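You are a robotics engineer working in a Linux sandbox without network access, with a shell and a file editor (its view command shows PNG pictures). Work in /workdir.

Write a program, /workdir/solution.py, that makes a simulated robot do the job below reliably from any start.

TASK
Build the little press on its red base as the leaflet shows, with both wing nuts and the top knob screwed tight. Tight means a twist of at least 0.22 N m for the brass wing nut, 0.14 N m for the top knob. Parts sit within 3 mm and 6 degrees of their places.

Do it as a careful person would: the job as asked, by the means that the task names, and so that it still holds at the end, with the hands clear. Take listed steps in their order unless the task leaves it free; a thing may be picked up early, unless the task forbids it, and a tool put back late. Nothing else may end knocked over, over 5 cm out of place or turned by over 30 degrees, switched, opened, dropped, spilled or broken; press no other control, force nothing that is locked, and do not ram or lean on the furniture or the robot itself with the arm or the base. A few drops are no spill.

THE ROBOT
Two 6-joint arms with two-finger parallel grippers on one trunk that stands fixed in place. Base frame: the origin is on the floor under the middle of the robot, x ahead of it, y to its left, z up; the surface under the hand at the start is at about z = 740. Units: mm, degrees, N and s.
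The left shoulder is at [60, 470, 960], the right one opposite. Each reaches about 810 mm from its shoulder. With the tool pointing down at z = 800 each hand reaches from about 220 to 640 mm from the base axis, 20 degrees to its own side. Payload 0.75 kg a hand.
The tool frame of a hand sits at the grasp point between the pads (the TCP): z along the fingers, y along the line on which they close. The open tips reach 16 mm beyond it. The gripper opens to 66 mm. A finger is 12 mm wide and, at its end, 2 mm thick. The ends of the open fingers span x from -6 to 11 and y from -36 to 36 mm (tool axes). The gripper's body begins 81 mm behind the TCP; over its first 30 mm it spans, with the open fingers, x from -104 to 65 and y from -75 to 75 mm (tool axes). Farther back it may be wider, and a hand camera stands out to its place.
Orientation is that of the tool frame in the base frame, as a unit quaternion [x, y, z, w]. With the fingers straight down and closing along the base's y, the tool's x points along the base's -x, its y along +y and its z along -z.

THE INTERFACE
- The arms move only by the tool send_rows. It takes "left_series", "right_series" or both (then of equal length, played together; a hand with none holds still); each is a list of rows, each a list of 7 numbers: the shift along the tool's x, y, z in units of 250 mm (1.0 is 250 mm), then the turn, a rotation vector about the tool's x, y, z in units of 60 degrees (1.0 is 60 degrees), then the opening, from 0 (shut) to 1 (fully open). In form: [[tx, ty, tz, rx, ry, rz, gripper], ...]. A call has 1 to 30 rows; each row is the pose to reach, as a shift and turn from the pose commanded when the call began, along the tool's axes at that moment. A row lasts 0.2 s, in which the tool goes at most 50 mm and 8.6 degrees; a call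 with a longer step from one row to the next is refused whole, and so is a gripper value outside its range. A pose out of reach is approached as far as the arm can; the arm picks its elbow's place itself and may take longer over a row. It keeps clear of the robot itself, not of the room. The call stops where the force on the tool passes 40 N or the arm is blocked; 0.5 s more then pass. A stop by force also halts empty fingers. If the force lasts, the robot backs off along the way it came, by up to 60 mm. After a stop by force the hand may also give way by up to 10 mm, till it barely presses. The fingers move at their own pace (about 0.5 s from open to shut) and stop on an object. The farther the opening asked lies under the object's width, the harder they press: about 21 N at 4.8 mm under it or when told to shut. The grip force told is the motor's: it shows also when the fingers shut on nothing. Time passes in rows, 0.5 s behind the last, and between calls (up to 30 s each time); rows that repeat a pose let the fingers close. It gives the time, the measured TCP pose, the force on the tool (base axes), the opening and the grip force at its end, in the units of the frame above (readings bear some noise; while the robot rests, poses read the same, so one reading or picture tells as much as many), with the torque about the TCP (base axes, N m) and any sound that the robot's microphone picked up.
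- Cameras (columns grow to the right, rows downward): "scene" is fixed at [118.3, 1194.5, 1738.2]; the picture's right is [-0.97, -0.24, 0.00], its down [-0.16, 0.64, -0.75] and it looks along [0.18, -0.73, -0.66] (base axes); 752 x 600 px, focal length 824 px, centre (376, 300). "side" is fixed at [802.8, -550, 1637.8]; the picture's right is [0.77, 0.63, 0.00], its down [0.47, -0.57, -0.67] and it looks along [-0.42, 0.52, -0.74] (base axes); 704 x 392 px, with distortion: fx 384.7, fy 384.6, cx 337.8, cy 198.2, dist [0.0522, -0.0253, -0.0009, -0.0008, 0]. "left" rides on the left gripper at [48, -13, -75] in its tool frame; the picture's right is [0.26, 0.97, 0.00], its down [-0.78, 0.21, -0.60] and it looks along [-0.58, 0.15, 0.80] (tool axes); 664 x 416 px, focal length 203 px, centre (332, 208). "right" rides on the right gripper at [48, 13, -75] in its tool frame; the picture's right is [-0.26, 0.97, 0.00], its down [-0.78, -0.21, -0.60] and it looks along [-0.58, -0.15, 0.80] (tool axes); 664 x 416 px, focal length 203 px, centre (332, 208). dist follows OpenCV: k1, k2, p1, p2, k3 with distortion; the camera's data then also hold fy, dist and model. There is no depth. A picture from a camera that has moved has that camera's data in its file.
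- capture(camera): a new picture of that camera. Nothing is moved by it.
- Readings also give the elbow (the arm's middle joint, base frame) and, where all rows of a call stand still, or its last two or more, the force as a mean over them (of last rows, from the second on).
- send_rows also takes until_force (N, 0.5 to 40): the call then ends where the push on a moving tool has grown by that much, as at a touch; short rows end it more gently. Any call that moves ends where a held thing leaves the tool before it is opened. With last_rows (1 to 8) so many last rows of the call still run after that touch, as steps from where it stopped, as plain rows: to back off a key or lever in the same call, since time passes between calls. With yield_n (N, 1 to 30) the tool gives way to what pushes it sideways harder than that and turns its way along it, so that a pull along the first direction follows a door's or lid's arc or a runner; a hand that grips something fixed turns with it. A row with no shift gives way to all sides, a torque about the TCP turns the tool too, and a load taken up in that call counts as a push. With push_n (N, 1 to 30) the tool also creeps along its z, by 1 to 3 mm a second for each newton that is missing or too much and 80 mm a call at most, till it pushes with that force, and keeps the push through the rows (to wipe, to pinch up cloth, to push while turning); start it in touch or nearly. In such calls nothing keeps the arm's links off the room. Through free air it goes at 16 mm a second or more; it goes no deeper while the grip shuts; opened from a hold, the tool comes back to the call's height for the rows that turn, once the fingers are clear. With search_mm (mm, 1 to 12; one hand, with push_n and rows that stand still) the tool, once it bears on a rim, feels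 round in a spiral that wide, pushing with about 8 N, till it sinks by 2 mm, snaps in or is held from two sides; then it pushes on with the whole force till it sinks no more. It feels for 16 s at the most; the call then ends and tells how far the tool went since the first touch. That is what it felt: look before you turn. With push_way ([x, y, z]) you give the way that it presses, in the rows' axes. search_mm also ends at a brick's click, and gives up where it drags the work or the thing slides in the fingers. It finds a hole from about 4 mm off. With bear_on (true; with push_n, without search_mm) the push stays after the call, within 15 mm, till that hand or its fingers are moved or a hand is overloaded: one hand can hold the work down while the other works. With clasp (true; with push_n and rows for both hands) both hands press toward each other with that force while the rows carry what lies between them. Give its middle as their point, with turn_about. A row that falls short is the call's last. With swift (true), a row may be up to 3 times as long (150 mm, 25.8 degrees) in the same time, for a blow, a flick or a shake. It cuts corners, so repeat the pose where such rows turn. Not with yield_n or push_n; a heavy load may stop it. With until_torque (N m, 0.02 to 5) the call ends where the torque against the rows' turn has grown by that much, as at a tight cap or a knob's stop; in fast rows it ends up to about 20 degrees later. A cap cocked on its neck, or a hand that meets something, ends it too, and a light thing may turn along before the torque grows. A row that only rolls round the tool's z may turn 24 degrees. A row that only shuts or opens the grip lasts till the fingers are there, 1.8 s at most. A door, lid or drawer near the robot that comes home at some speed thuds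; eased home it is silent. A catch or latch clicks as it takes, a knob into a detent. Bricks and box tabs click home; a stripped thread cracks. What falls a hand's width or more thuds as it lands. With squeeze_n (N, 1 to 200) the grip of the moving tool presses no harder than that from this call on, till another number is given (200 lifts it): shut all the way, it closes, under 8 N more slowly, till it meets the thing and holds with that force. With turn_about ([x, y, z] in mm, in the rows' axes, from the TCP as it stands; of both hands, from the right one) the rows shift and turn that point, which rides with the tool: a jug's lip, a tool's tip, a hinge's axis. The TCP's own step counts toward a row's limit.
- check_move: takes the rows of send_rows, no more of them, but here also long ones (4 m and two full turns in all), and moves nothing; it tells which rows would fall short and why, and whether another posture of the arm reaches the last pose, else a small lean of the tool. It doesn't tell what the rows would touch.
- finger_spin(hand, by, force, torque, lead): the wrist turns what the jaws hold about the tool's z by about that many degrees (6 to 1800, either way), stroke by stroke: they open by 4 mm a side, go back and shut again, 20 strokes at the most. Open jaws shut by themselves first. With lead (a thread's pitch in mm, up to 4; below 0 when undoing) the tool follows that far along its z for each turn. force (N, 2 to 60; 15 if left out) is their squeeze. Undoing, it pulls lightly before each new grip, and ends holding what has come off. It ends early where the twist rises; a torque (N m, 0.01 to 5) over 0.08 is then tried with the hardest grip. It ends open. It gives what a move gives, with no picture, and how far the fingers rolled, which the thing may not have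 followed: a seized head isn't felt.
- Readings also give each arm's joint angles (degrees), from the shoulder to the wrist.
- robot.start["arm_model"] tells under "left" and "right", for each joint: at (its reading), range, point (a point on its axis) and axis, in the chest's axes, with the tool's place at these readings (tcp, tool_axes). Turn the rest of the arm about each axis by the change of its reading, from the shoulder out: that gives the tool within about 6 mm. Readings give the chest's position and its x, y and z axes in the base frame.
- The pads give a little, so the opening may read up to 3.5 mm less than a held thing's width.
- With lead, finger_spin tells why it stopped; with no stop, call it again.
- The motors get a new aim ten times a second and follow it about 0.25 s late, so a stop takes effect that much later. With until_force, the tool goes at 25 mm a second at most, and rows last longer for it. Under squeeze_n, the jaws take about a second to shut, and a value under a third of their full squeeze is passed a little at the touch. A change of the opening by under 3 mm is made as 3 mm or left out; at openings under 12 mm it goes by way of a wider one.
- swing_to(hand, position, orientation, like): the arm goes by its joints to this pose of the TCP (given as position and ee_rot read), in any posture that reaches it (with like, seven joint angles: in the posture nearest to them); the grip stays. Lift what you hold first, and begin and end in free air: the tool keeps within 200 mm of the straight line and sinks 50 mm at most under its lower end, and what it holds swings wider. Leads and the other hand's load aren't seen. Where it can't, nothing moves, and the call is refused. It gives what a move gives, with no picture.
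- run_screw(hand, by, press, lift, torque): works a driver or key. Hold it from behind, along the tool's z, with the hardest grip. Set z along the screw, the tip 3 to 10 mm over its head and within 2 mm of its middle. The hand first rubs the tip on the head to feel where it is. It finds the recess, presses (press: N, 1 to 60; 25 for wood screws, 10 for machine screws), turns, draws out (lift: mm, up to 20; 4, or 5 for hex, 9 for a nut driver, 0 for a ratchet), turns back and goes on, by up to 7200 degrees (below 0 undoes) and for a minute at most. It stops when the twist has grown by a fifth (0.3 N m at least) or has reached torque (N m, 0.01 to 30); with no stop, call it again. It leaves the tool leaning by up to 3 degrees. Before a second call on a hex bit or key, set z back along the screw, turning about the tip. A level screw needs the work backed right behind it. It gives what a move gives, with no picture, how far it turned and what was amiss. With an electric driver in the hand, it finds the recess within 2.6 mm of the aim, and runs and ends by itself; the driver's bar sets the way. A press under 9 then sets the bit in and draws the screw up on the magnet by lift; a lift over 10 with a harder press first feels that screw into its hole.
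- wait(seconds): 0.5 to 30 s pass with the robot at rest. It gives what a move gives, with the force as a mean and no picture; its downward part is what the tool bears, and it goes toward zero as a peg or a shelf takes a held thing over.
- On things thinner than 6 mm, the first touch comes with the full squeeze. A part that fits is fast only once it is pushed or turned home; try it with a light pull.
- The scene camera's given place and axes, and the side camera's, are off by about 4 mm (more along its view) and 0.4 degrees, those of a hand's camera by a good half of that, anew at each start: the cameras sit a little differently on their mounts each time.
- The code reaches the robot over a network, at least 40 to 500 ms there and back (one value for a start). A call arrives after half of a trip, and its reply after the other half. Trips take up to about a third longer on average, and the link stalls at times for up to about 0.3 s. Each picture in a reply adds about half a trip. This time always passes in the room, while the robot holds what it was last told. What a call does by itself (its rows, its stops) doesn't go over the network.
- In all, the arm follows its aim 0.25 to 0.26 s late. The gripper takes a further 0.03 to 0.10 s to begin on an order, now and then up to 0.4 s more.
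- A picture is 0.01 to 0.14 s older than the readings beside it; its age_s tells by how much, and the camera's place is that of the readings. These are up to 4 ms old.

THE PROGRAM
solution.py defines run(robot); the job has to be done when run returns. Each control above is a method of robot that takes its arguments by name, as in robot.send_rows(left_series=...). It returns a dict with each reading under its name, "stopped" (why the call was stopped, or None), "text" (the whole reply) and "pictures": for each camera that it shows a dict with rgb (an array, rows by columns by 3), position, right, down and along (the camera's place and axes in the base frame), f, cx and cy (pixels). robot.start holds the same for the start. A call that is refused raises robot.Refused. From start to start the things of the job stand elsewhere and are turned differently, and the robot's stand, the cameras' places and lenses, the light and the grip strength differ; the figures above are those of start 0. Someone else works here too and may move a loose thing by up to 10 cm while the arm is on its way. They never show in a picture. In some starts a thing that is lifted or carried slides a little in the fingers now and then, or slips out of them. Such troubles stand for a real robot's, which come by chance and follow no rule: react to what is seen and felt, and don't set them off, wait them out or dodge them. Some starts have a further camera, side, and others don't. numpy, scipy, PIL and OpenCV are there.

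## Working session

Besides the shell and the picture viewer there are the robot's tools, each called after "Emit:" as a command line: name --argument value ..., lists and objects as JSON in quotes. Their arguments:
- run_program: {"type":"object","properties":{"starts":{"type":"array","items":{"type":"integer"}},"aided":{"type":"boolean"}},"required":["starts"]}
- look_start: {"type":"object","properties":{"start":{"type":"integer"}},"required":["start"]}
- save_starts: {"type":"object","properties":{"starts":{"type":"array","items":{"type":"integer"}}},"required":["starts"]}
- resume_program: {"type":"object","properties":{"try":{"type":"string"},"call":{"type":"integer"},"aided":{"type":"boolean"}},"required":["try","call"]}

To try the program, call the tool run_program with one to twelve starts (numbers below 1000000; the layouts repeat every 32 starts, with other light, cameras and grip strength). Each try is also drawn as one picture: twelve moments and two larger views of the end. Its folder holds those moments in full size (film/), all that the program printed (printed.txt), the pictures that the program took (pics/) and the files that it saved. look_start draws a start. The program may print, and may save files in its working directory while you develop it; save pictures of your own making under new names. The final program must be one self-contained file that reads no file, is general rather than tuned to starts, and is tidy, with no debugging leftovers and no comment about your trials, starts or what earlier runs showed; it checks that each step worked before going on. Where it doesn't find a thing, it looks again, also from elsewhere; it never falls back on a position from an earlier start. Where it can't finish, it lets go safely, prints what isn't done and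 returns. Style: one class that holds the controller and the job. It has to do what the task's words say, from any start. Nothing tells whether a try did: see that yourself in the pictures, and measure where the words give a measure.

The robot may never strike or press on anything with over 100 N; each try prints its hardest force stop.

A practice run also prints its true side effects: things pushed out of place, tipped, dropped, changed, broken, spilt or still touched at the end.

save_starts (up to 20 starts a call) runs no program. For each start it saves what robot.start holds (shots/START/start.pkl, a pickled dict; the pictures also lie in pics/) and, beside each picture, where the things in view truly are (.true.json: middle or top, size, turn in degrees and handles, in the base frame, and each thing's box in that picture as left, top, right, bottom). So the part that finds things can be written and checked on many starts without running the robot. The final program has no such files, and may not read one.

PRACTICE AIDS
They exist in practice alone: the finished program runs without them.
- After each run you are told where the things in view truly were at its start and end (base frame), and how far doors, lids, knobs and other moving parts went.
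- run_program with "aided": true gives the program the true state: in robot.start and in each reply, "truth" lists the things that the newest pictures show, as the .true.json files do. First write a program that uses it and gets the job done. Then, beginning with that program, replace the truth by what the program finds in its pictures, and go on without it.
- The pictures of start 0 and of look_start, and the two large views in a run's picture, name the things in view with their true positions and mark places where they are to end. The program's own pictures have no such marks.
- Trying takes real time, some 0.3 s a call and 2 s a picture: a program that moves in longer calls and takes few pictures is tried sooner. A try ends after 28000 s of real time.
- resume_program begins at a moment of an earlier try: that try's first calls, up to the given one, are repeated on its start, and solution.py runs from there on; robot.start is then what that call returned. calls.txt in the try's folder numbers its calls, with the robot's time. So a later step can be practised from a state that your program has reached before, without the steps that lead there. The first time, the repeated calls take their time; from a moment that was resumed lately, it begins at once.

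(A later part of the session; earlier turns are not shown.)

View /workdir/runs/037_start172/film.png

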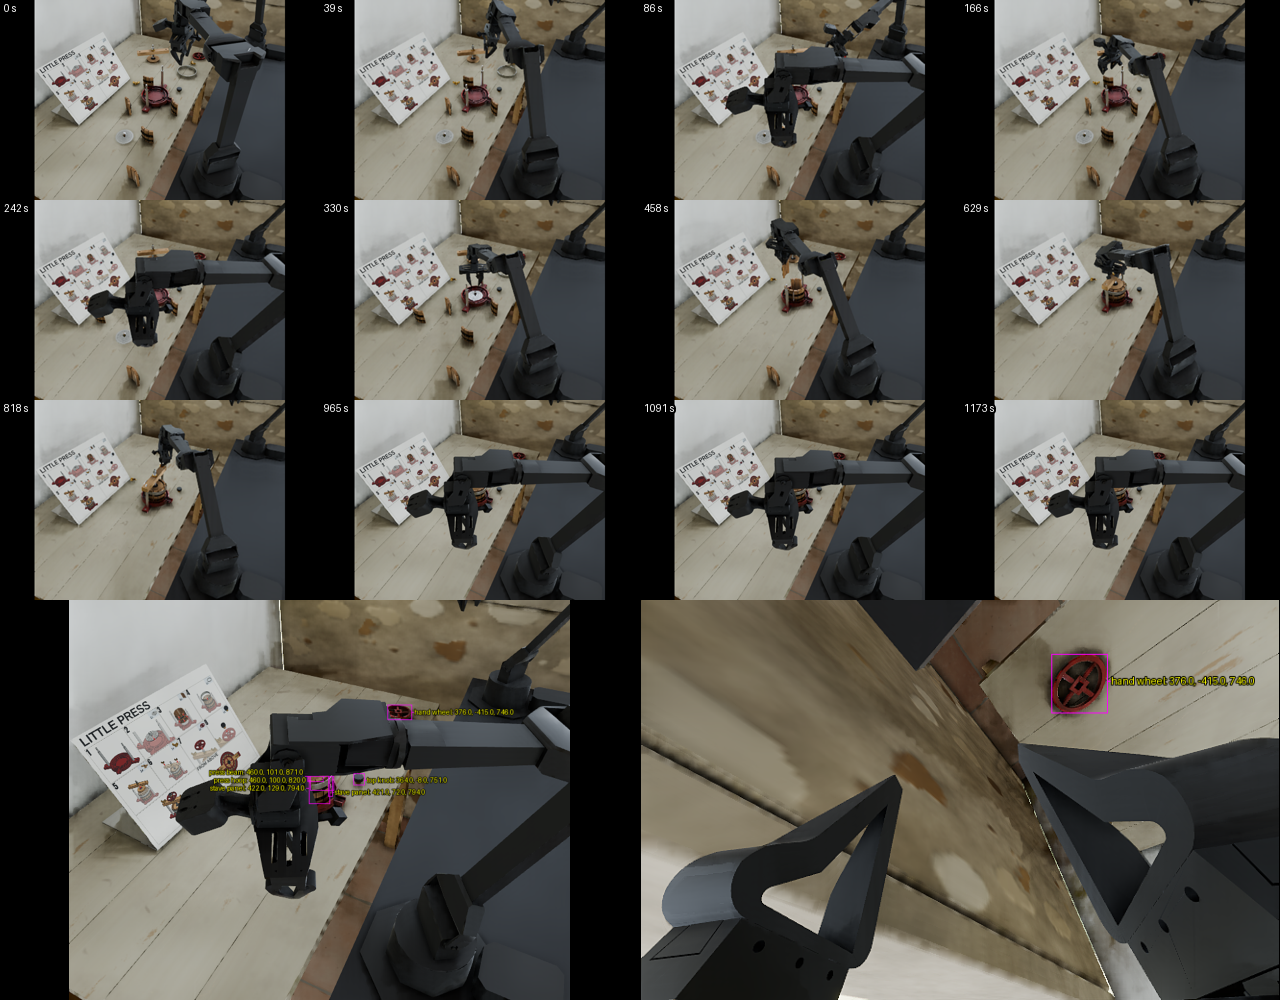

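View /workdir/runs/037_start177/film.png

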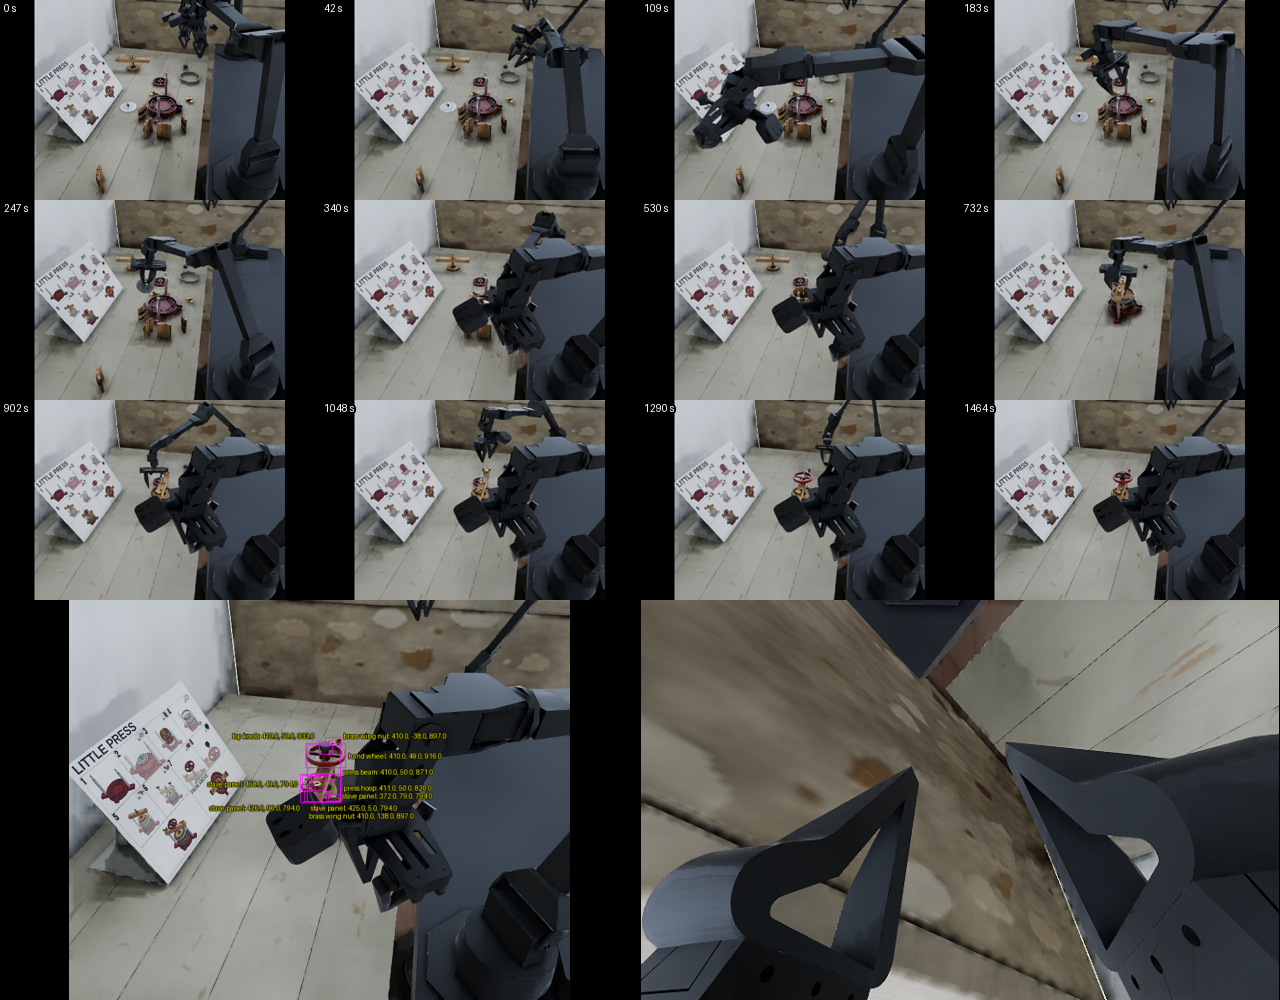

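```bash
cd /workdir; cat dev/mont2.py; cat dev/low.py; cat runs/037_start177/printed.txt; python3 dev/low.py 037_start177 230 330 2>&1 | tail -40; ls runs/037_start172/pics | grep -E 'scene|side' | grep png
```

```text
import sys,glob,cv2,numpy as np
run=sys.argv[1]; ns=[int(a) for a in sys.argv[2:] if '=' not in a]; o=dict(a.split('=') for a in sys.argv[2:] if '=' in a); cols=int(o.get('cols',3)); x0,y0,x1,y1=map(int,o.get('crop','150,0,514,300').split(','))
W=1500//cols; H=int(W*(y1-y0)/(x1-x0)); ims=[]
for n in ns:
    f=glob.glob(f'/workdir/runs/{run}/pics/%03d_*.png'%n)[0]; im=cv2.resize(cv2.imread(f)[y0:y1,x0:x1],(W,H),interpolation=cv2.INTER_CUBIC); im=(255*(im/255.)**.75).astype(np.uint8)
    cv2.putText(im,f.split('/')[-1][:-4],(4,16),0,.55,(0,255,255),2); ims.append(im)
while len(ims)%cols: ims.append(ims[0]*0)
cv2.imwrite('/workdir/view/a.png',np.vstack([np.hstack(ims[i:i+cols]) for i in range(0,len(ims),cols)]))
"""low.py RUN t0 t1: the low hand pictures of an unaided run, with the tool's place; surveys are marked"""
from dbg import *
import sys
run,t0,t1=sys.argv[1],float(sys.argv[2]),float(sys.argv[3])
fs=sorted((f for f in glob.glob(f'/workdir/runs/{run}/pics/*.json') if not f.split('/')[-1].startswith('000')),key=lambda f:int(f.split('/')[-1].split('_')[0]))
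caps=[l.split()[:2] for l in open(f'/workdir/runs/{run}/calls.txt') if 'capture' in l]
out=[]
for c,f in zip(caps,fs):
    side=f.split('_')[-1][:-5]; n=int(f.split('/')[-1].split('_')[0])
    if not t0<float(c[1])<t1: continue
    if side in('left','right'):
        T=campose(json.load(open(f)))@inverse(nominal_mount(side))
        if T[2,3]<990: out.append('%d%s(%d,%d,%d)'%(n,side[0],*T[:3,3]))
    elif side=='scene': out.append('\n[%d scene %ss]\n'%(n,c[1]))
print(' '.join(out))
plate: it is not where it was
nut: the grip missed
The press is built.
95l(585,193,820) 97l(588,182,786) 104l(588,175,776) 108l(409,55,811) 110l(408,55,796) 132l(398,49,827) 134l(489,540,868) 137l(503,530,838) 143l(512,520,834) 147l(415,109,931) 150l(414,103,858) 164l(392,99,880)
000_scene.png
000_side.png
004_scene.png
005_side.png
066_scene.png
067_side.png
140_scene.png
141_side.png
634_scene.png
635_side.png
654_scene.png
655_side.png
674_scene.png
675_side.png
694_scene.png
695_side.png
714_scene.png
715_side.png
734_scene.png
735_side.png
754_scene.png
755_side.png
```

```bash
cd /workdir; cat dev/src/50_plan.py
```

```text
# ------------------------------------------------------------------ grasps and plans

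PAD = np.array([3.6, 0.0, 11.0])
RELAY_COST = 5.0
FIRST_TURN = 60
TABLE_FRONT = 200
BEAM_SEAT = shift(z=74) @ turn(Z, 90)
ELBOW_ROOM = SimpleNamespace(pieces=[rod(210, 0, 1)])
END_FOR_END = shift(z=STAVE_HEIGHT) @ turn(X, 180)


def around(angles, x=0.0, z=0.0):
    """Places at radius x and height z whose y lies along the radius."""
    return turn(Z, np.array(angles, float)) @ shift(x, 0, z) @ turn(Z, -90)


def grasp_family(places, width, most_lean, cost=0.0, final=True, step=10.0):
    """Tool poses that close along the y of the places. Only final ones can bring a part into the press."""
    leans = np.unique(np.linspace(-most_lean, most_lean, 2 * round(most_lean / step) + 1))
    return [(place @ turn(Z, half) @ turn(Y, lean) @ DOWN @ shift(*-PAD), width, cost, final)
            for place in places for half in (0, 180) for lean in leans]


def finger_depth(shape, grasp, width):
    """How deep the closing fingers would cut into a shape in a grasp."""
    points = apply(grasp, np.vstack([finger_points(width + more) for more in (2, 5, 9)]))
    return -np.maximum.reduceat(points @ shape.planes[:, :3].T + shape.planes[:, 3], shape.first, -1).min()


def stave_grasps():
    """Grasps on a stave's slats, shallower where the next slat is in the way.

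    They are the dearer the more the hand camera then looks along the stave.
    """
    for slat in (-22.6, 0, 22.6):
        for deep, width, _, final in grasp_family(shift(-STAVE_RADIUS) @ around([slat], 49.9, 70), 8, 70):
            for step in (0, 2, 4, 6):
                pose = shift(*step * deep[:2, Z], 0.7 * step) @ deep
                if finger_depth(SHAPES['stave'], pose, width) < -0.3:
                    break
            corners = apply(inverse(pose), box(-8, -8, -28, 28, 0, STAVE_HEIGHT)[:4]).reshape(2, 2, 3) - CAMERA
            near_edge = corners[corners[:, 1, 0].argmax()]
            foot, top = np.degrees(np.arctan2(near_edge[:, 0], near_edge[:, 2]))
            yield pose, width, abs(slat) / 30 + step / 4 + 3 * ramp(foot - top, 15, 0), final


def nut_pinches():
    """Grasps aslant across a lying wing nut, for one that can be got at from one side only."""
    for angle, x, z, width, cost in ((0, 14, 13, 19, 6), (18, 11, 11, 24.5, 5), (35, 9, 11, 28, 5),
                                     (52, 5, 10.5, 34, 2), (72, 1.7, 12.5, 39.5, 4)):
        places = shift([-x, x], 0, z) @ turn(X, -90) @ turn(Z, [-angle, angle])
        yield from grasp_family(places, width, 60, cost, False, 5)


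def resting(shape, tilt):
    """The pose of a shape, tilted so, that lies on the table with its middle over the origin."""
    corners = apply(tilt, shape.corners)
    return shift(*-(corners.min(0) + corners.max(0))[:2] / 2, -corners[:, 2].min()) @ tilt


def make_kind(name, seats, grasps, period, entry, spare, look_alike=0, drop=0.0, foot=(0, 0, 0), pitch=0.0,
              approach=None, weight=0.0, axis=X, rests=(0,), rolls=(0,), puts=((0, 0),)):
    """What there is to know about one kind of part.

    seats: its places on the base; drop: how high over them it is let go; entry: how much higher
    its point foot first meets them; approach: from where it comes straight in; period and look_alike:
    the turns after which it fits and looks the same again; spare: how much wider than the part the
    fingers open; pitch: that of its thread; weight: in N, where it matters;
    rests: the tilts about axis in which it may lie, and rolls: how it may then roll;
    puts: the tilts in which it may be set down, each with the one in which it then comes to rest.
    """
    shape = SHAPES[name]
    points = thinned(shape.points, 7)
    nearness = cKDTree(points)
    poses, widths, costs, final = (np.array(column) for column in zip(*grasps))
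    depths = np.array([finger_depth(shape, pose, width) for pose, width in zip(poses, widths)])
    usable = (depths < 1) & (nearness.query(apply(poses, HAND_BODY))[0].min(1) > THICK + 8)
    poses, widths, costs, final = (column[usable] for column in (poses, widths, costs + ramp(depths, -0.5, 1), final))
    lies = []
    for tilt in rests:
        for roll in rolls if tilt == 90 else (0,):
            rest = resting(shape, turn(axis, tilt) @ turn(Z, roll))
            span = 360 if tilt % 180 else look_alike
            count = max(1, round(np.radians(span) * np.hypot(*apply(rest, points)[:, :2].T).max() / 7.5))
            lies.append(turn(Z, (np.arange(count) - count // 2) * span / count) @ rest)
    return SimpleNamespace(
        name=name, shape=shape, points=points, radius=np.hypot(*points[:, :2].T).max(), seats=seats,
        middle=(points.min(0) + points.max(0)) / 2, turns=turn(Z, np.arange(0, 360, period)), round=period <= 20,
        entry=entry, spare=spare, drop=drop, foot=foot, pitch=pitch, look_alike=look_alike, lies=lies,
        approach=np.array(approach or (0, 0, entry + 25)), rests=[resting(shape, turn(axis, tilt)) for tilt in rests],
        stands=np.array([[resting(shape, turn(axis, tilt)) for tilt in put] for put in puts]),
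        weight=weight, grasps=poses, widths=widths, costs=costs, final=final)


HALF_ROUND = range(0, 180, 30)
KINDS = {kind.name: kind for kind in (
    make_kind('plate', [shift(z=FLOOR_Z)], grasp_family(around(range(0, 180, 15), z=18), 15.4, 57, step=9.5),
              period=15, entry=6, spare=24),
    make_kind('stave', list(turn(Z, np.arange(5) * 72) @ shift(STAVE_RADIUS + 0.2, 0, FLOOR_Z)),
              [*stave_grasps(), *grasp_family([shift(-3.5, 0, 70)], 57, 126, 4, step=14),
               *grasp_family(shift(-3.5, 0, [36, 9]), 57, 168, 4.5, False, 14)],
              period=360, entry=7.5, spare=20, look_alike=360, approach=(6, 0, STAVE_HEIGHT + 15),
              axis=Y, rests=(0, 86, -90, 180), puts=((0, 0), (86, 86), (-90, -90))),
    make_kind('hoop', [shift(z=72)], grasp_family(around(range(0, 360, 20), 58.1, 10), 3.2, 42),
              period=20, entry=5, spare=20, drop=19),
    make_kind('beam', [BEAM_SEAT],
              grasp_family(around([90], z=59), 32, 63) + grasp_family(around(HALF_ROUND, z=88), 17.5, 63, 2, False),
              period=180, entry=31, spare=24, look_alike=180, foot=(0, 0, 50), weight=3.5, rests=(0, 112)),
    make_kind('nut', [shift(0, side * POST_Y, 146) for side in (-1, 1)],
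              grasp_family(around([0], z=14.5), 41.5, 170, step=5)
              + grasp_family([shift(0, 2, 5.6) @ turn(X, -90)], 11.3, 35, 3, False, 5)
              + grasp_family(around([52, 90, 128], z=7), 17.6, 50, 4, False) + list(nut_pinches()),
              period=15, entry=2, spare=16, look_alike=180, drop=7, pitch=1.25,
              rests=(0, 90, 119), rolls=(0, -14, 14), puts=((0, 0), (18, 0), (35, 0), (90, 90), (119, 119))),
    make_kind('wheel', [BEAM_SEAT @ shift(z=96)],
              grasp_family(around(range(45, 360, 90), 41, 7), 8, 50)
              + grasp_family(around([a + b for a in (23, 67) for b in range(0, 360, 90)], 41, 7), 8, 50, 1.5),
              period=90, entry=13.5, spare=18, look_alike=90),
    make_kind('knob', [BEAM_SEAT @ shift(z=108)],
              grasp_family(around(HALF_ROUND[1:], z=18), 26, 52) + grasp_family(around([0], z=18), 26, 179),
              period=15, entry=2, spare=20, drop=6, pitch=1.0,
              rests=(0, 62, 90, 180), puts=((0, 0), (18, 0), (62, 62), (90, 90))))}


def nearest_rest(kind, pose):
    return max(kind.rests, key=lambda rest: rest[2, :3] @ pose[2, :3])


def spot_of(kind, pose):
    """The place on the table at which a part's nearest way to rest comes nearest to pose."""
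    rest = nearest_rest(kind, pose)
    spot = pose @ inverse(rest)
    yaw = turn(Z, np.degrees(np.arctan2(spot[1, 0] - spot[0, 1], spot[0, 0] + spot[1, 1])))
    return shift(*(apply(pose, kind.middle) - apply(yaw @ rest, kind.middle))[:2], TABLE_Z) @ yaw


def levelled(kind, pose):
    """A part's pose without the slant that it cannot have, or need not be gripped with, on the table."""
    level = spot_of(kind, pose) @ nearest_rest(kind, pose)
    rise = apply(pose, kind.middle)[2] - apply(level, kind.middle)[2]
    return shift(z=rise) @ level if rise < 5 and level[2, :3] @ pose[2, :3] > 0.92 else pose


def station_costs(arm, tools, gap, lift, layers, leeway, weight=0.0):
    """How awkward each tool pose is, with the way up from it; infinite where it is not to be had."""
    lean, points = 180 - tilt_of(tools), finger_points(gap)
    costs = np.full(lean.shape, np.inf)
    steep = lean < 75
    joints, raised = joints_for(arm, tools[steep]), joints_for(arm, shift(z=lift) @ tools[steep])
    room = np.minimum(room_in_joints(joints), room_in_joints(raised))
    awkward = np.square(np.maximum(10 - room, 0) / 7) + np.square(lean[steep] / 30) + np.square(joints[:, 5] / 170)
    if weight:
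        awkward += np.square(np.maximum(strain(raised, weight) - MOST_STRAIN + 0.3, 0) / 0.35)
        awkward += np.square(np.maximum(48 - raised[:, 2], 0) / 5)
    awkward[room < -5] = np.inf
    within = np.flatnonzero(room >= -5)
    for first in range(0, len(within), 300):
        some = within[first:first + 300]
        clear = arm_clearance(arm, joints[some], points, layers)
        awkward[some] += np.where(clear < 0, np.inf, 12 * np.square(np.maximum(1 - clear / leeway, 0)))
    costs[steep] = awkward
    return costs


def grasp_costs(arms, kind, poses, spare, lift, layers, leeway=8):
    """The cost of each grasp on a part at each of the poses: poses by arms by grasps."""
    costs = np.zeros((len(poses), len(arms), len(kind.grasps)))
    for width in np.unique(kind.widths):
        tools, gap = poses[:, None] @ kind.grasps[kind.widths == width], min(width + spare, FULL_GAP)
        for number, arm in enumerate(arms):
            costs[:, number, kind.widths == width] = station_costs(arm, tools, gap, lift, layers, leeway, kind.weight)
    return costs


def goal_costs(arms, kind, seat, layers):
    """The poses in which a part may be let go over a seat, and the cost of each grasp there."""
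    goals = shift(z=kind.drop) @ seat @ kind.turns
    judged = shift(z=4) @ goals if kind.name == 'hoop' else goals
    costs = np.where(kind.final, grasp_costs(arms, kind, judged, 10, kind.entry + 25, layers, 3.5), np.inf)
    joints = np.stack([joints_for(arm, shift(z=kind.entry + 25) @ goals[:, None] @ kind.grasps) for arm in arms], 1)
    costs += np.square(np.maximum(35 - np.nan_to_num(joints[..., 2]), 0) / 2.5)
    if kind.pitch:
        costs = np.max([np.roll(costs, step, 0) for step in range(FIRST_TURN * len(goals) // 360 + 1)], 0)
        costs[joints[..., 5] > JOINT_HIGH[5] - FIRST_TURN] = np.inf
    return goals, costs


def free_places(kind, ways, layers, base):
    """Poses in which a part may be set down in these ways, and those it then rests in.

    They are spread over the free table, beginning where both arms reach.
    """
    taken = (layers[0] > TABLE_Z).astype(np.uint8).reshape(MAP_SIZE)
    edge = base[0, 3] - TABLE_FRONT + 10 + kind.middle[2] * (kind.name != 'beam')
    taken[:int(edge - MAP_CORNER[0]) // MAP_CELL] = 1
    free = cv2.distanceTransform(1 - taken, cv2.DIST_L2, 3) * MAP_CELL

    def room(points):
        return free[tuple(np.moveaxis((points[..., :2] - MAP_CORNER) // MAP_CELL, -1, 0).astype(int))]

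    count, apart, yaw_step = (24, 60, 30) if len(ways) * len(kind.grasps) < 400 else (10, 85, 72)
    spots = np.mgrid[-180:170:10, -500:501:10].reshape(2, -1).T + base[:2, 3]
    merit = np.minimum(room(spots) - kind.radius, 45) - np.abs(spots[:, 1]) / 12 - spots[:, 0] / 20
    merit[np.hypot(spots[:, 0] - 60, np.abs(spots[:, 1]) + 470) < 640] += 100
    merit[room(spots) < min(kind.radius, 45) + 14] = -np.inf
    chosen = []
    while len(chosen) < count and np.isfinite(merit.max()):
        chosen.append(spots[merit.argmax()])
        merit[np.linalg.norm(spots - chosen[-1], axis=1) < apart] = -np.inf
    places = np.array([shift(*spot, TABLE_Z) @ turn(Z, yaw) @ way
                       for spot in chosen for yaw in range(0, 360, yaw_step) for way in ways]).reshape(-1, 2, 4, 4)
    return places[room(apply(places, kind.points)).min((1, 2)) > 12].swapaxes(0, 1)


def relay_costs(arms, kind, puts, stands, at_goals, layers):
    """The cost of each grasp for setting a part down in each of the puts and going on from there."""
    at_puts = grasp_costs(arms, kind, puts, kind.spare, 15, layers)
    at_stands = at_puts[cKDTree(puts.reshape(-1, 16)).query(stands.reshape(-1, 16))[1]] + kind.costs
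    finish = np.where((tilt_of(stands) < 10)[:, None, None], at_goals.min(0), np.inf)
    via = np.full(at_puts.shape, np.inf)
    for _ in range(3):
        rest = (at_stands + np.minimum(finish, via.min(0))).min((1, 2), keepdims=True)
        via = at_puts + rest + RELAY_COST
    return via


def plan_leg(arms, part, at_start, targets, rests, onward):
    """The best of the moves that take a part to one of the targets, from which the onward costs are given."""
    total = at_start + onward
    target, arm, grasp = np.unravel_index(total.argmin(), total.shape)
    return SimpleNamespace(part=part, cost=total.min(), arm=arms[arm], grasp=part.kind.grasps[grasp], seat=None,
                           width=part.kind.widths[grasp], origin=part.pose, target=targets[target], rest=rests[target])


def cheapest(plans):
    return min(plans, key=lambda plan: plan.cost)
```

```bash
cd /workdir; cat dev/src/70_job.py
```

```text
    # -------------------------------------------------------------- screwing

    def driver_pose(self, part, axis_at, gap):
        """The arm and tool pose, as upright as reach allows, from which the wrist can turn a part."""
        layers, choices = height_map(self.bodies(part)), []
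        for arm in self.arms:
            for lean in np.arange(0, 41, 2.0):
                rise = lean / 12 if part.kind.name == 'nut' else 0
                tool = facing(arm, axis_at + (0, 0, rise)) @ turn(Y, -lean) @ DOWN @ shift(z=-10)
                joints = np.tile(joints_for(arm, tool), (9, 1))
                joints[:, 5] = np.linspace(-160, 160, 9)
                if min(room_in_joints(joints[4]), room_in_joints(joints_for(arm, tool @ shift(z=-32))) + 11) > 6:
                    clear = arm_clearance(arm, joints, finger_points(gap) - (0, 0, 8), layers).min()
                    choices.append((lean + 30 * (clear < 0), lean, arm, tool_pose(arm, joints[4])))
        if not choices:
            raise RuntimeError('it is out of reach')
        return min(choices, key=lambda choice: choice[0])[1:]

    def turn_wrist(self, arm, roll, first=(), **options):
        """Rolls the wrist to an angle, after the aims in first. Returns whether it was stopped."""
        stopped = self.send(arm, [*first, np.r_[arm.aim[:5], roll]], **options)
        if stopped:
            arm.aim = arm.joints + joint_play(arm.joints)[0]
        return stopped

    def rest(self, arm, **options):
        """Relaxes a free arm. If it then moves, that tells where its motors truly aim."""
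        before = arm.joints
        self.relax(arm, **options)
        arm.aim = arm.aim + 1.2 * (arm.joints - before)

    def reach_back(self, arm, goal, gap, roll):
        """Opens the fingers, rolls back, and steers the tool to its place over the stud, off which it creeps."""
        self.set_opening(arm, gap)
        self.rest(arm, squeeze_n=200)
        if self.turn_wrist(arm, roll) and self.turn_wrist(arm, roll):
            raise RuntimeError('the fingers are caught')
        for _ in range(3):
            if self.settle(arm, goal @ turn(Z, roll), 1.5, 2.5, ON_AXIS):
                self.rest(arm)
            if abs(self.miss(arm, goal, ON_AXIS)[0][2]) < 3.5:
                return

    @staticmethod
    def twist(arm):
        """The torque with which the wrist tightens, in N m."""
        return -np.dot(arm.reply[arm.side + '_ft_torque'], tool_pose(arm)[:3, Z])

    def take_over(self, arm, tool, part, seat, gap, roll):
        """Brings the open fingers, rolled so, round a part on its stud. Returns the unrolled tool's pose for that."""
        self.set_opening(arm, gap)
        self.travel(arm, tool @ turn(Z, roll) @ shift(z=-32))
        view = self.look(arm)
        self.sight_seat(view, part, seat, part.kind.drop)
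        goal = self.base_error(view, self.bodies()[2:]) @ tool
        self.slide(arm, goal @ turn(Z, roll) @ shift(z=-8))
        self.settle(arm, shift(z=1.5) @ goal @ turn(Z, roll), 1.0, 1.5, ON_AXIS)
        return goal

    def tighten(self, arm, target, last):
        """Rolls on in small steps while the twist grows. Returns whether it has reached the target."""
        twists = [0.0]
        while arm.aim[5] < last and (len(twists) < 8 or max(twists[-4:]) > 0.12):
            self.turn_wrist(arm, arm.aim[5] + 3.5)
            twists.append(self.twist(arm))
            if sum(twists[-2:]) > 2 * target or twists[-1] > target + 0.06:
                return True
        return False

    def screw_nut(self, part, seat):
        """Runs a wing nut down with the fingers set like a fork beside its boss, and tightens it."""
        _, arm, tool = self.driver_pose(part, seat[:3, 3] + (0, 0, 15), 56)
        goal = self.take_over(arm, tool, part, seat, 56, wrap(yaw_of(inverse(tool) @ part.pose) + 75, 180) - 75)
        free = yaw_of(inverse(tool) @ part.pose)
        for _ in range(24):
            start = wrap(free + 75, 180) - 75
            part.turned += 180
            self.reach_back(arm, goal, 56, start)
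            self.set_opening(arm, 26)
            self.turn_wrist(arm, max(start, min(start + 60, -70)), [arm.aim])
            while arm.aim[5] < 100 and self.turn_wrist(arm, 105, until_torque=0.12):
                if self.tighten(arm, TIGHT['nut'], 166):
                    self.turn_wrist(arm, arm.joints[5] - 12)
                    return arm
            free = arm.joints[5] - 50
            self.turn_wrist(arm, arm.joints[5] - 8)
        raise RuntimeError('it does not come tight')

    def screw_knob(self, part, seat):
        """Runs the knob down in a light grip, which slips when it seats, and tightens it in a hard one."""
        lean, arm, tool = self.driver_pose(part, seat[:3, 3] + (0, 0, 17 + part.kind.drop), 40)
        swing = np.interp(lean, (4, 14, 20), (150, 80, 45))
        goal = self.take_over(arm, tool, part, seat, 40, -swing)
        for _ in range(12):
            turns = max(part.kind.drop / part.kind.pitch - part.turned / 360, 0.8)
            for _ in range(round(turns * 180 / swing)):
                self.grip_knob(arm, part, goal, -swing, 8)
                self.turn_wrist(arm, swing)
                part.turned += 2 * swing
            self.grip_knob(arm, part, goal, -30, 200)
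            if self.tighten(arm, TIGHT['knob'], 45):
                self.turn_wrist(arm, arm.joints[5])
                self.set_gap(arm, 40)
                return arm
        raise RuntimeError('it does not come tight')

    def grip_knob(self, arm, part, goal, roll, squeeze):
        sunk = min(part.turned / 360 * part.kind.pitch, part.kind.drop)
        self.reach_back(arm, shift(z=-sunk) @ goal, 40, roll)
        self.set_gap(arm, 0, squeeze_n=squeeze)
        if not 22 < arm.gap < 32:
            raise RuntimeError('the grip missed')

    def screw_down(self, part):
        seat = self.base @ part.kind.seats[part.seat]
        arm = (self.screw_nut if part.kind.name == 'nut' else self.screw_knob)(part, seat)
        self.back_off(arm, 40)
        if part.turned < 0.85 * 360 * part.kind.drop / part.kind.pitch:
            raise RuntimeError('it binds before its seat')
        part.pose = seat
        self.check_seats([part], self.look(arm))
        part.done = True

    # -------------------------------------------------------------- planning

    def loose(self, kind):
        return [part for part in self.parts if part.kind is kind and part.seat is None]

    def press(self):
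        """The bodies on the table without the loose parts."""
        return self.bodies(*[part for part in self.parts if part.seat is None])

    def open_seats(self, kind):
        taken = [part.seat for part in self.parts if part.kind is kind]
        return [number for number in range(len(kind.seats)) if number not in taken]

    def start_costs(self, part, layers):
        kind = part.kind
        costs = grasp_costs(self.arms, kind, levelled(kind, part.pose)[None], kind.spare, 15, layers)[0]
        return costs + kind.costs + self.shunned[kind.name]

    def plan_direct(self, part, number, layers):
        """The best move that takes a part straight to a seat."""
        goals, at_goals = goal_costs(self.arms, part.kind, self.base @ part.kind.seats[number], layers)
        upright = 0 if tilt_of(part.pose) < 12 else np.inf
        plan = plan_leg(self.arms, part, self.start_costs(part, layers), goals, goals, at_goals + upright)
        plan.seat = number
        return plan

    def plan_relay(self, parts, number, press, keep_free=()):
        """The best move that sets one of the parts down where it can be taken on to a seat of this press."""
        kind = parts[0].kind
        _, at_goals = goal_costs(self.arms, kind, self.base @ kind.seats[number], height_map(press))
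        layers = height_map([*self.bodies(), *press, *keep_free])
        ways = kind.stands[:1] if all(tilt_of(part.pose) < 12 for part in parts) else kind.stands
        puts, stands = free_places(kind, ways, layers, self.base)
        if not len(puts):
            return SimpleNamespace(cost=np.inf)
        onward = relay_costs(self.arms, kind, puts, stands, at_goals, layers)
        return cheapest(plan_leg(self.arms, part, self.start_costs(part, height_map(self.bodies(part))),
                                 puts, stands, onward) for part in parts)

    def plan_fitting(self, kind):
        """The next move for a part of this kind, toward the seat that is hardest to get at."""
        layers = height_map(self.press())
        at_seats = {number: goal_costs(self.arms, kind, self.base @ kind.seats[number], layers)[1].min()
                    for number in self.open_seats(kind)}
        number = max(at_seats, key=at_seats.get)
        best = cheapest(self.plan_direct(part, number, height_map(self.bodies(part))) for part in self.loose(kind))
        if best.cost > at_seats[number] + RELAY_COST + 1:
            best = cheapest([best, self.plan_relay(self.loose(kind), number, self.press())])
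        if not np.isfinite(best.cost):
            raise RuntimeError('no grasp can be found for it')
        return best

    def plan_ahead(self, kind):
        """A move that gets a part out of a place where it would be shut in when its turn comes, or None."""
        kinds, between_arms = list(KINDS.values()), (ELBOW_ROOM, shift(self.base[0, 3] - TABLE_FRONT, 0, TABLE_Z))
        for step in range(list(KINDS).index(kind.name), len(kinds)):
            earlier = kinds[:step + (kinds[step].name == 'stave')]
            press = [(other.shape, self.base @ seat) for other in earlier for seat in other.seats]
            gone = [part for part in self.parts if part.kind.name in list(KINDS)[:step + 1]]
            for part in self.loose(kinds[step]):
                then = self.start_costs(part, height_map(self.bodies(*gone) + press)).min()
                if then < 8:
                    continue
                now = self.start_costs(part, height_map(self.bodies(part))).min()
                for other in self.in_the_way(part, min(now, then)):
                    keep_free = [*press, between_arms, (ELBOW_ROOM, spot_of(part.kind, part.pose))]
                    if (plan := self.plan_relay([other], 0, self.press(), keep_free)).cost < 40:
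                        return plan
                for keep_free in ([between_arms], []) if then > now + 4 else ():
                    if (plan := self.plan_relay([part], 0, self.press() + press, keep_free)).cost < then + 25:
                        return plan
        return None

    def in_the_way(self, part, cost):
        """The loose parts that stand in the way of a grasp on a part that is much better than this cost."""
        alone = self.start_costs(part, height_map(self.press()))
        if cost < max(alone.min() + 6, 16):
            return []
        return [other for other in self.parts if other.seat is None and other is not part
                and self.start_costs(part, height_map(self.press() + [(other.kind.shape, other.pose)]))
                .flat[alone.argmin()] > alone.min() + 3]

    def shun(self, plan):
        """Makes a grasp that has failed, and those like it, dearer."""
        kind = plan.part.kind
        apart = to_twist(inverse(plan.grasp) @ kind.grasps)
        like = np.exp(-np.square(apart / np.repeat([15, 25], 3)).sum(1))
        self.shunned[kind.name][[arm is plan.arm for arm in self.arms]] += 2.5 * like

    # -------------------------------------------------------------- the job

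    def get_bearings(self):
        views = [make_view(picture, given_pose(picture)) for picture in self.robot.start['pictures'].values()]
        for arm in self.arms:
            self.park(arm)
        fixed = self.fixed_views()
        self.base = find_base(fixed)
        if self.base is None:
            self.base = find_base(views + fixed + [self.look(arm) for arm in self.arms])
        if self.base is None:
            self.base = find_base(self.survey(0))
        if self.base is None:
            raise RuntimeError('the base is nowhere to be seen')
        self.leaflet = self.base @ shift(225)
        self.leaflet = next(pose for pose in (find_leaflet(self.set_right(fixed) or fixed, self.base), self.leaflet)
                            if pose is not None)
        for arm in self.arms:
            self.calibrate_on_base(arm)
        self.take_stock()

    def undone(self):
        """The kinds of part that are not yet all in place, in the leaflet's order."""
        return [kind for kind in KINDS.values()
                if sum(part.kind is kind and part.done for part in self.parts) < len(kind.seats)]

    def advance(self, kind):
        """Makes the next move of the step for this kind of part."""
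        for part in self.parts:
            if part.seat is not None and not part.done:
                return self.screw_down(part)
        if not self.loose(kind):
            raise RuntimeError('it is nowhere to be seen')
        plan = self.plan_ahead(kind) or self.plan_fitting(kind)
        try:
            if self.pick_up(plan):
                (self.relay if plan.seat is None else self.fit_in)(plan)
        except RuntimeError:
            known = any(part is plan.part for part in self.parts)
            if known or self.times_mistaken(*self.mistakes[-1]) > 1:
                self.shun(plan)
            if not known and plan.seat is not None:
                self.lost = plan
            raise

    def withdraw(self):
        """Puts back what the hands hold and takes them clear."""
        for arm in self.arms:
            if arm.held:
                with suppress(RuntimeError):
                    self.slide(arm, self.raised(arm, tool_pose(arm), (0, 0, arm.held.kind.approach[Z] - 10)))
            if arm.held:
                self.put_aside(arm)
            if not arm.parked:
                with suppress(RuntimeError):
                    if not arm.held and arm.opening == 0:
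                        self.set_gap(arm, arm.gap + 10, squeeze_n=200)
                    self.back_off(arm, 40)
                self.park(arm)

    def recover(self):
        """Takes the hands clear and finds out how things stand. A part lost on its way may have dropped into place."""
        self.withdraw()
        if self.unbound():
            with suppress(RuntimeError):
                self.check_seats(self.unbound())
        self.take_stock()
        plan, self.lost = self.lost, None
        if plan and self.missing(plan.part.kind):
            self.parts.append(plan.part)
            with suppress(RuntimeError):
                self.check_fitted(plan)

    def build(self):
        self.get_bearings()
        troubles, in_a_row = [], 0
        for _ in range(MOST_MOVES):
            if not self.undone() or len(troubles) > MOST_SETBACKS or in_a_row > MOST_REPEATS:
                return
            kind = self.undone()[0]
            try:
                self.advance(kind)
                in_a_row = 0
            except RuntimeError as trouble:
                troubles.append(f'{kind.name}: {trouble}')
                in_a_row = in_a_row + 1 if troubles[-1] in troubles[-2:-1] else 1
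                print(troubles[-1])
                self.recover()

    def run(self):
        try:
            self.build()
        except (RuntimeError, self.robot.Refused) as trouble:
            print(f'Cannot go on: {trouble}')
        with suppress(RuntimeError, self.robot.Refused):
            self.withdraw()
        names = [kind.name for kind in self.undone()]
        print('Not done: ' + ', '.join(names) if names else 'The press is built.')


def run(robot):
    PressBuilder(robot).run()
```

```bash
cd /workdir; python3 dev/low.py 037_start172 0 1000 2>&1 | tail -40; python3 dev/mont2.py 037_start172 5 67 141 635 cols=2 crop=150,80,650,392; cp view/a.png view/b.png; python3 dev/mont2.py 037_start177 108 110 132 147 150 164 cols=3
```

```text
[4 scene 8.1s]
 13l(409,188,955) 17l(377,153,959) 23l(358,158,947) 27r(431,40,970) 30r(320,6,952) 34r(391,-29,923) 37r(463,-4,962) 40r(340,18,971) 49l(486,355,982) 61r(487,-355,983) 
[66 scene 129.2s]
 70l(531,50,878) 72l(542,44,849) 80l(554,42,842) 84l(637,362,840) 93l(623,369,860) 96l(604,41,817) 100l(603,32,815) 102l(590,42,775) 125l(485,356,981) 136r(486,-356,983) 
[140 scene 279.3s]
 144l(473,395,829) 146l(468,395,794) 152l(469,393,788) 155l(465,94,819) 158l(462,98,799) 174l(466,95,836) 176l(574,353,875) 178l(594,354,845) 184l(604,359,840) 187l(460,155,934) 190l(459,145,860) 203l(437,143,878) 206l(495,286,870) 208l(501,270,838) 216l(507,260,831) 218l(458,44,934) 222l(457,47,855) 237l(433,49,878) 239l(326,168,880) 241l(327,165,846) 250l(332,163,837) 252l(420,137,935) 255l(423,130,856) 272l(419,123,882) 274l(457,113,946) 276l(355,377,881) 278l(359,375,845) 286l(366,373,839) 290l(515,102,929) 293l(511,100,852) 310l(511,104,879) 313l(469,111,945) 315l(307,552,878) 317l(312,548,845) 323l(319,545,836) 326l(417,65,930) 329l(421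,69,853) 343l(419,76,880) 346r(371,-145,812) 348r(388,-147,780) 354r(400,-150,776) 358r(407,89,880) 360r(406,91,865) 370r(404,69,895) 372r(611,-277,896) 374r(639,-255,830) 383r(644,-248,819) 385r(354,-105,837) 395r(379,-140,889) 399l(324,-57,890) 401l(343,-89,831) 409l(349,-99,819) 411l(455,103,934) 413l(454,103,918) 439l(457,148,951) 442r(386,-353,810) 444r(367,-346,810) 446r(379,-333,781) 457r(387,-322,776) 460r(518,-90,793) 467r(501,-108,805) 469r(493,-123,819) 471r(504,-110,790) 479r(509,-102,783) 481r(461,7,946) 483r(461,7,930) 504r(444,2,958) 507l(459,18,949) 612l(455,17,955) 620l(484,356,981) 630r(486,-356,982) 
[634 scene 924.0s]
 641l(485,356,982) 650r(486,-356,982) 
[654 scene 964.9s]
 661l(485,357,982) 670r(487,-359,983)
```

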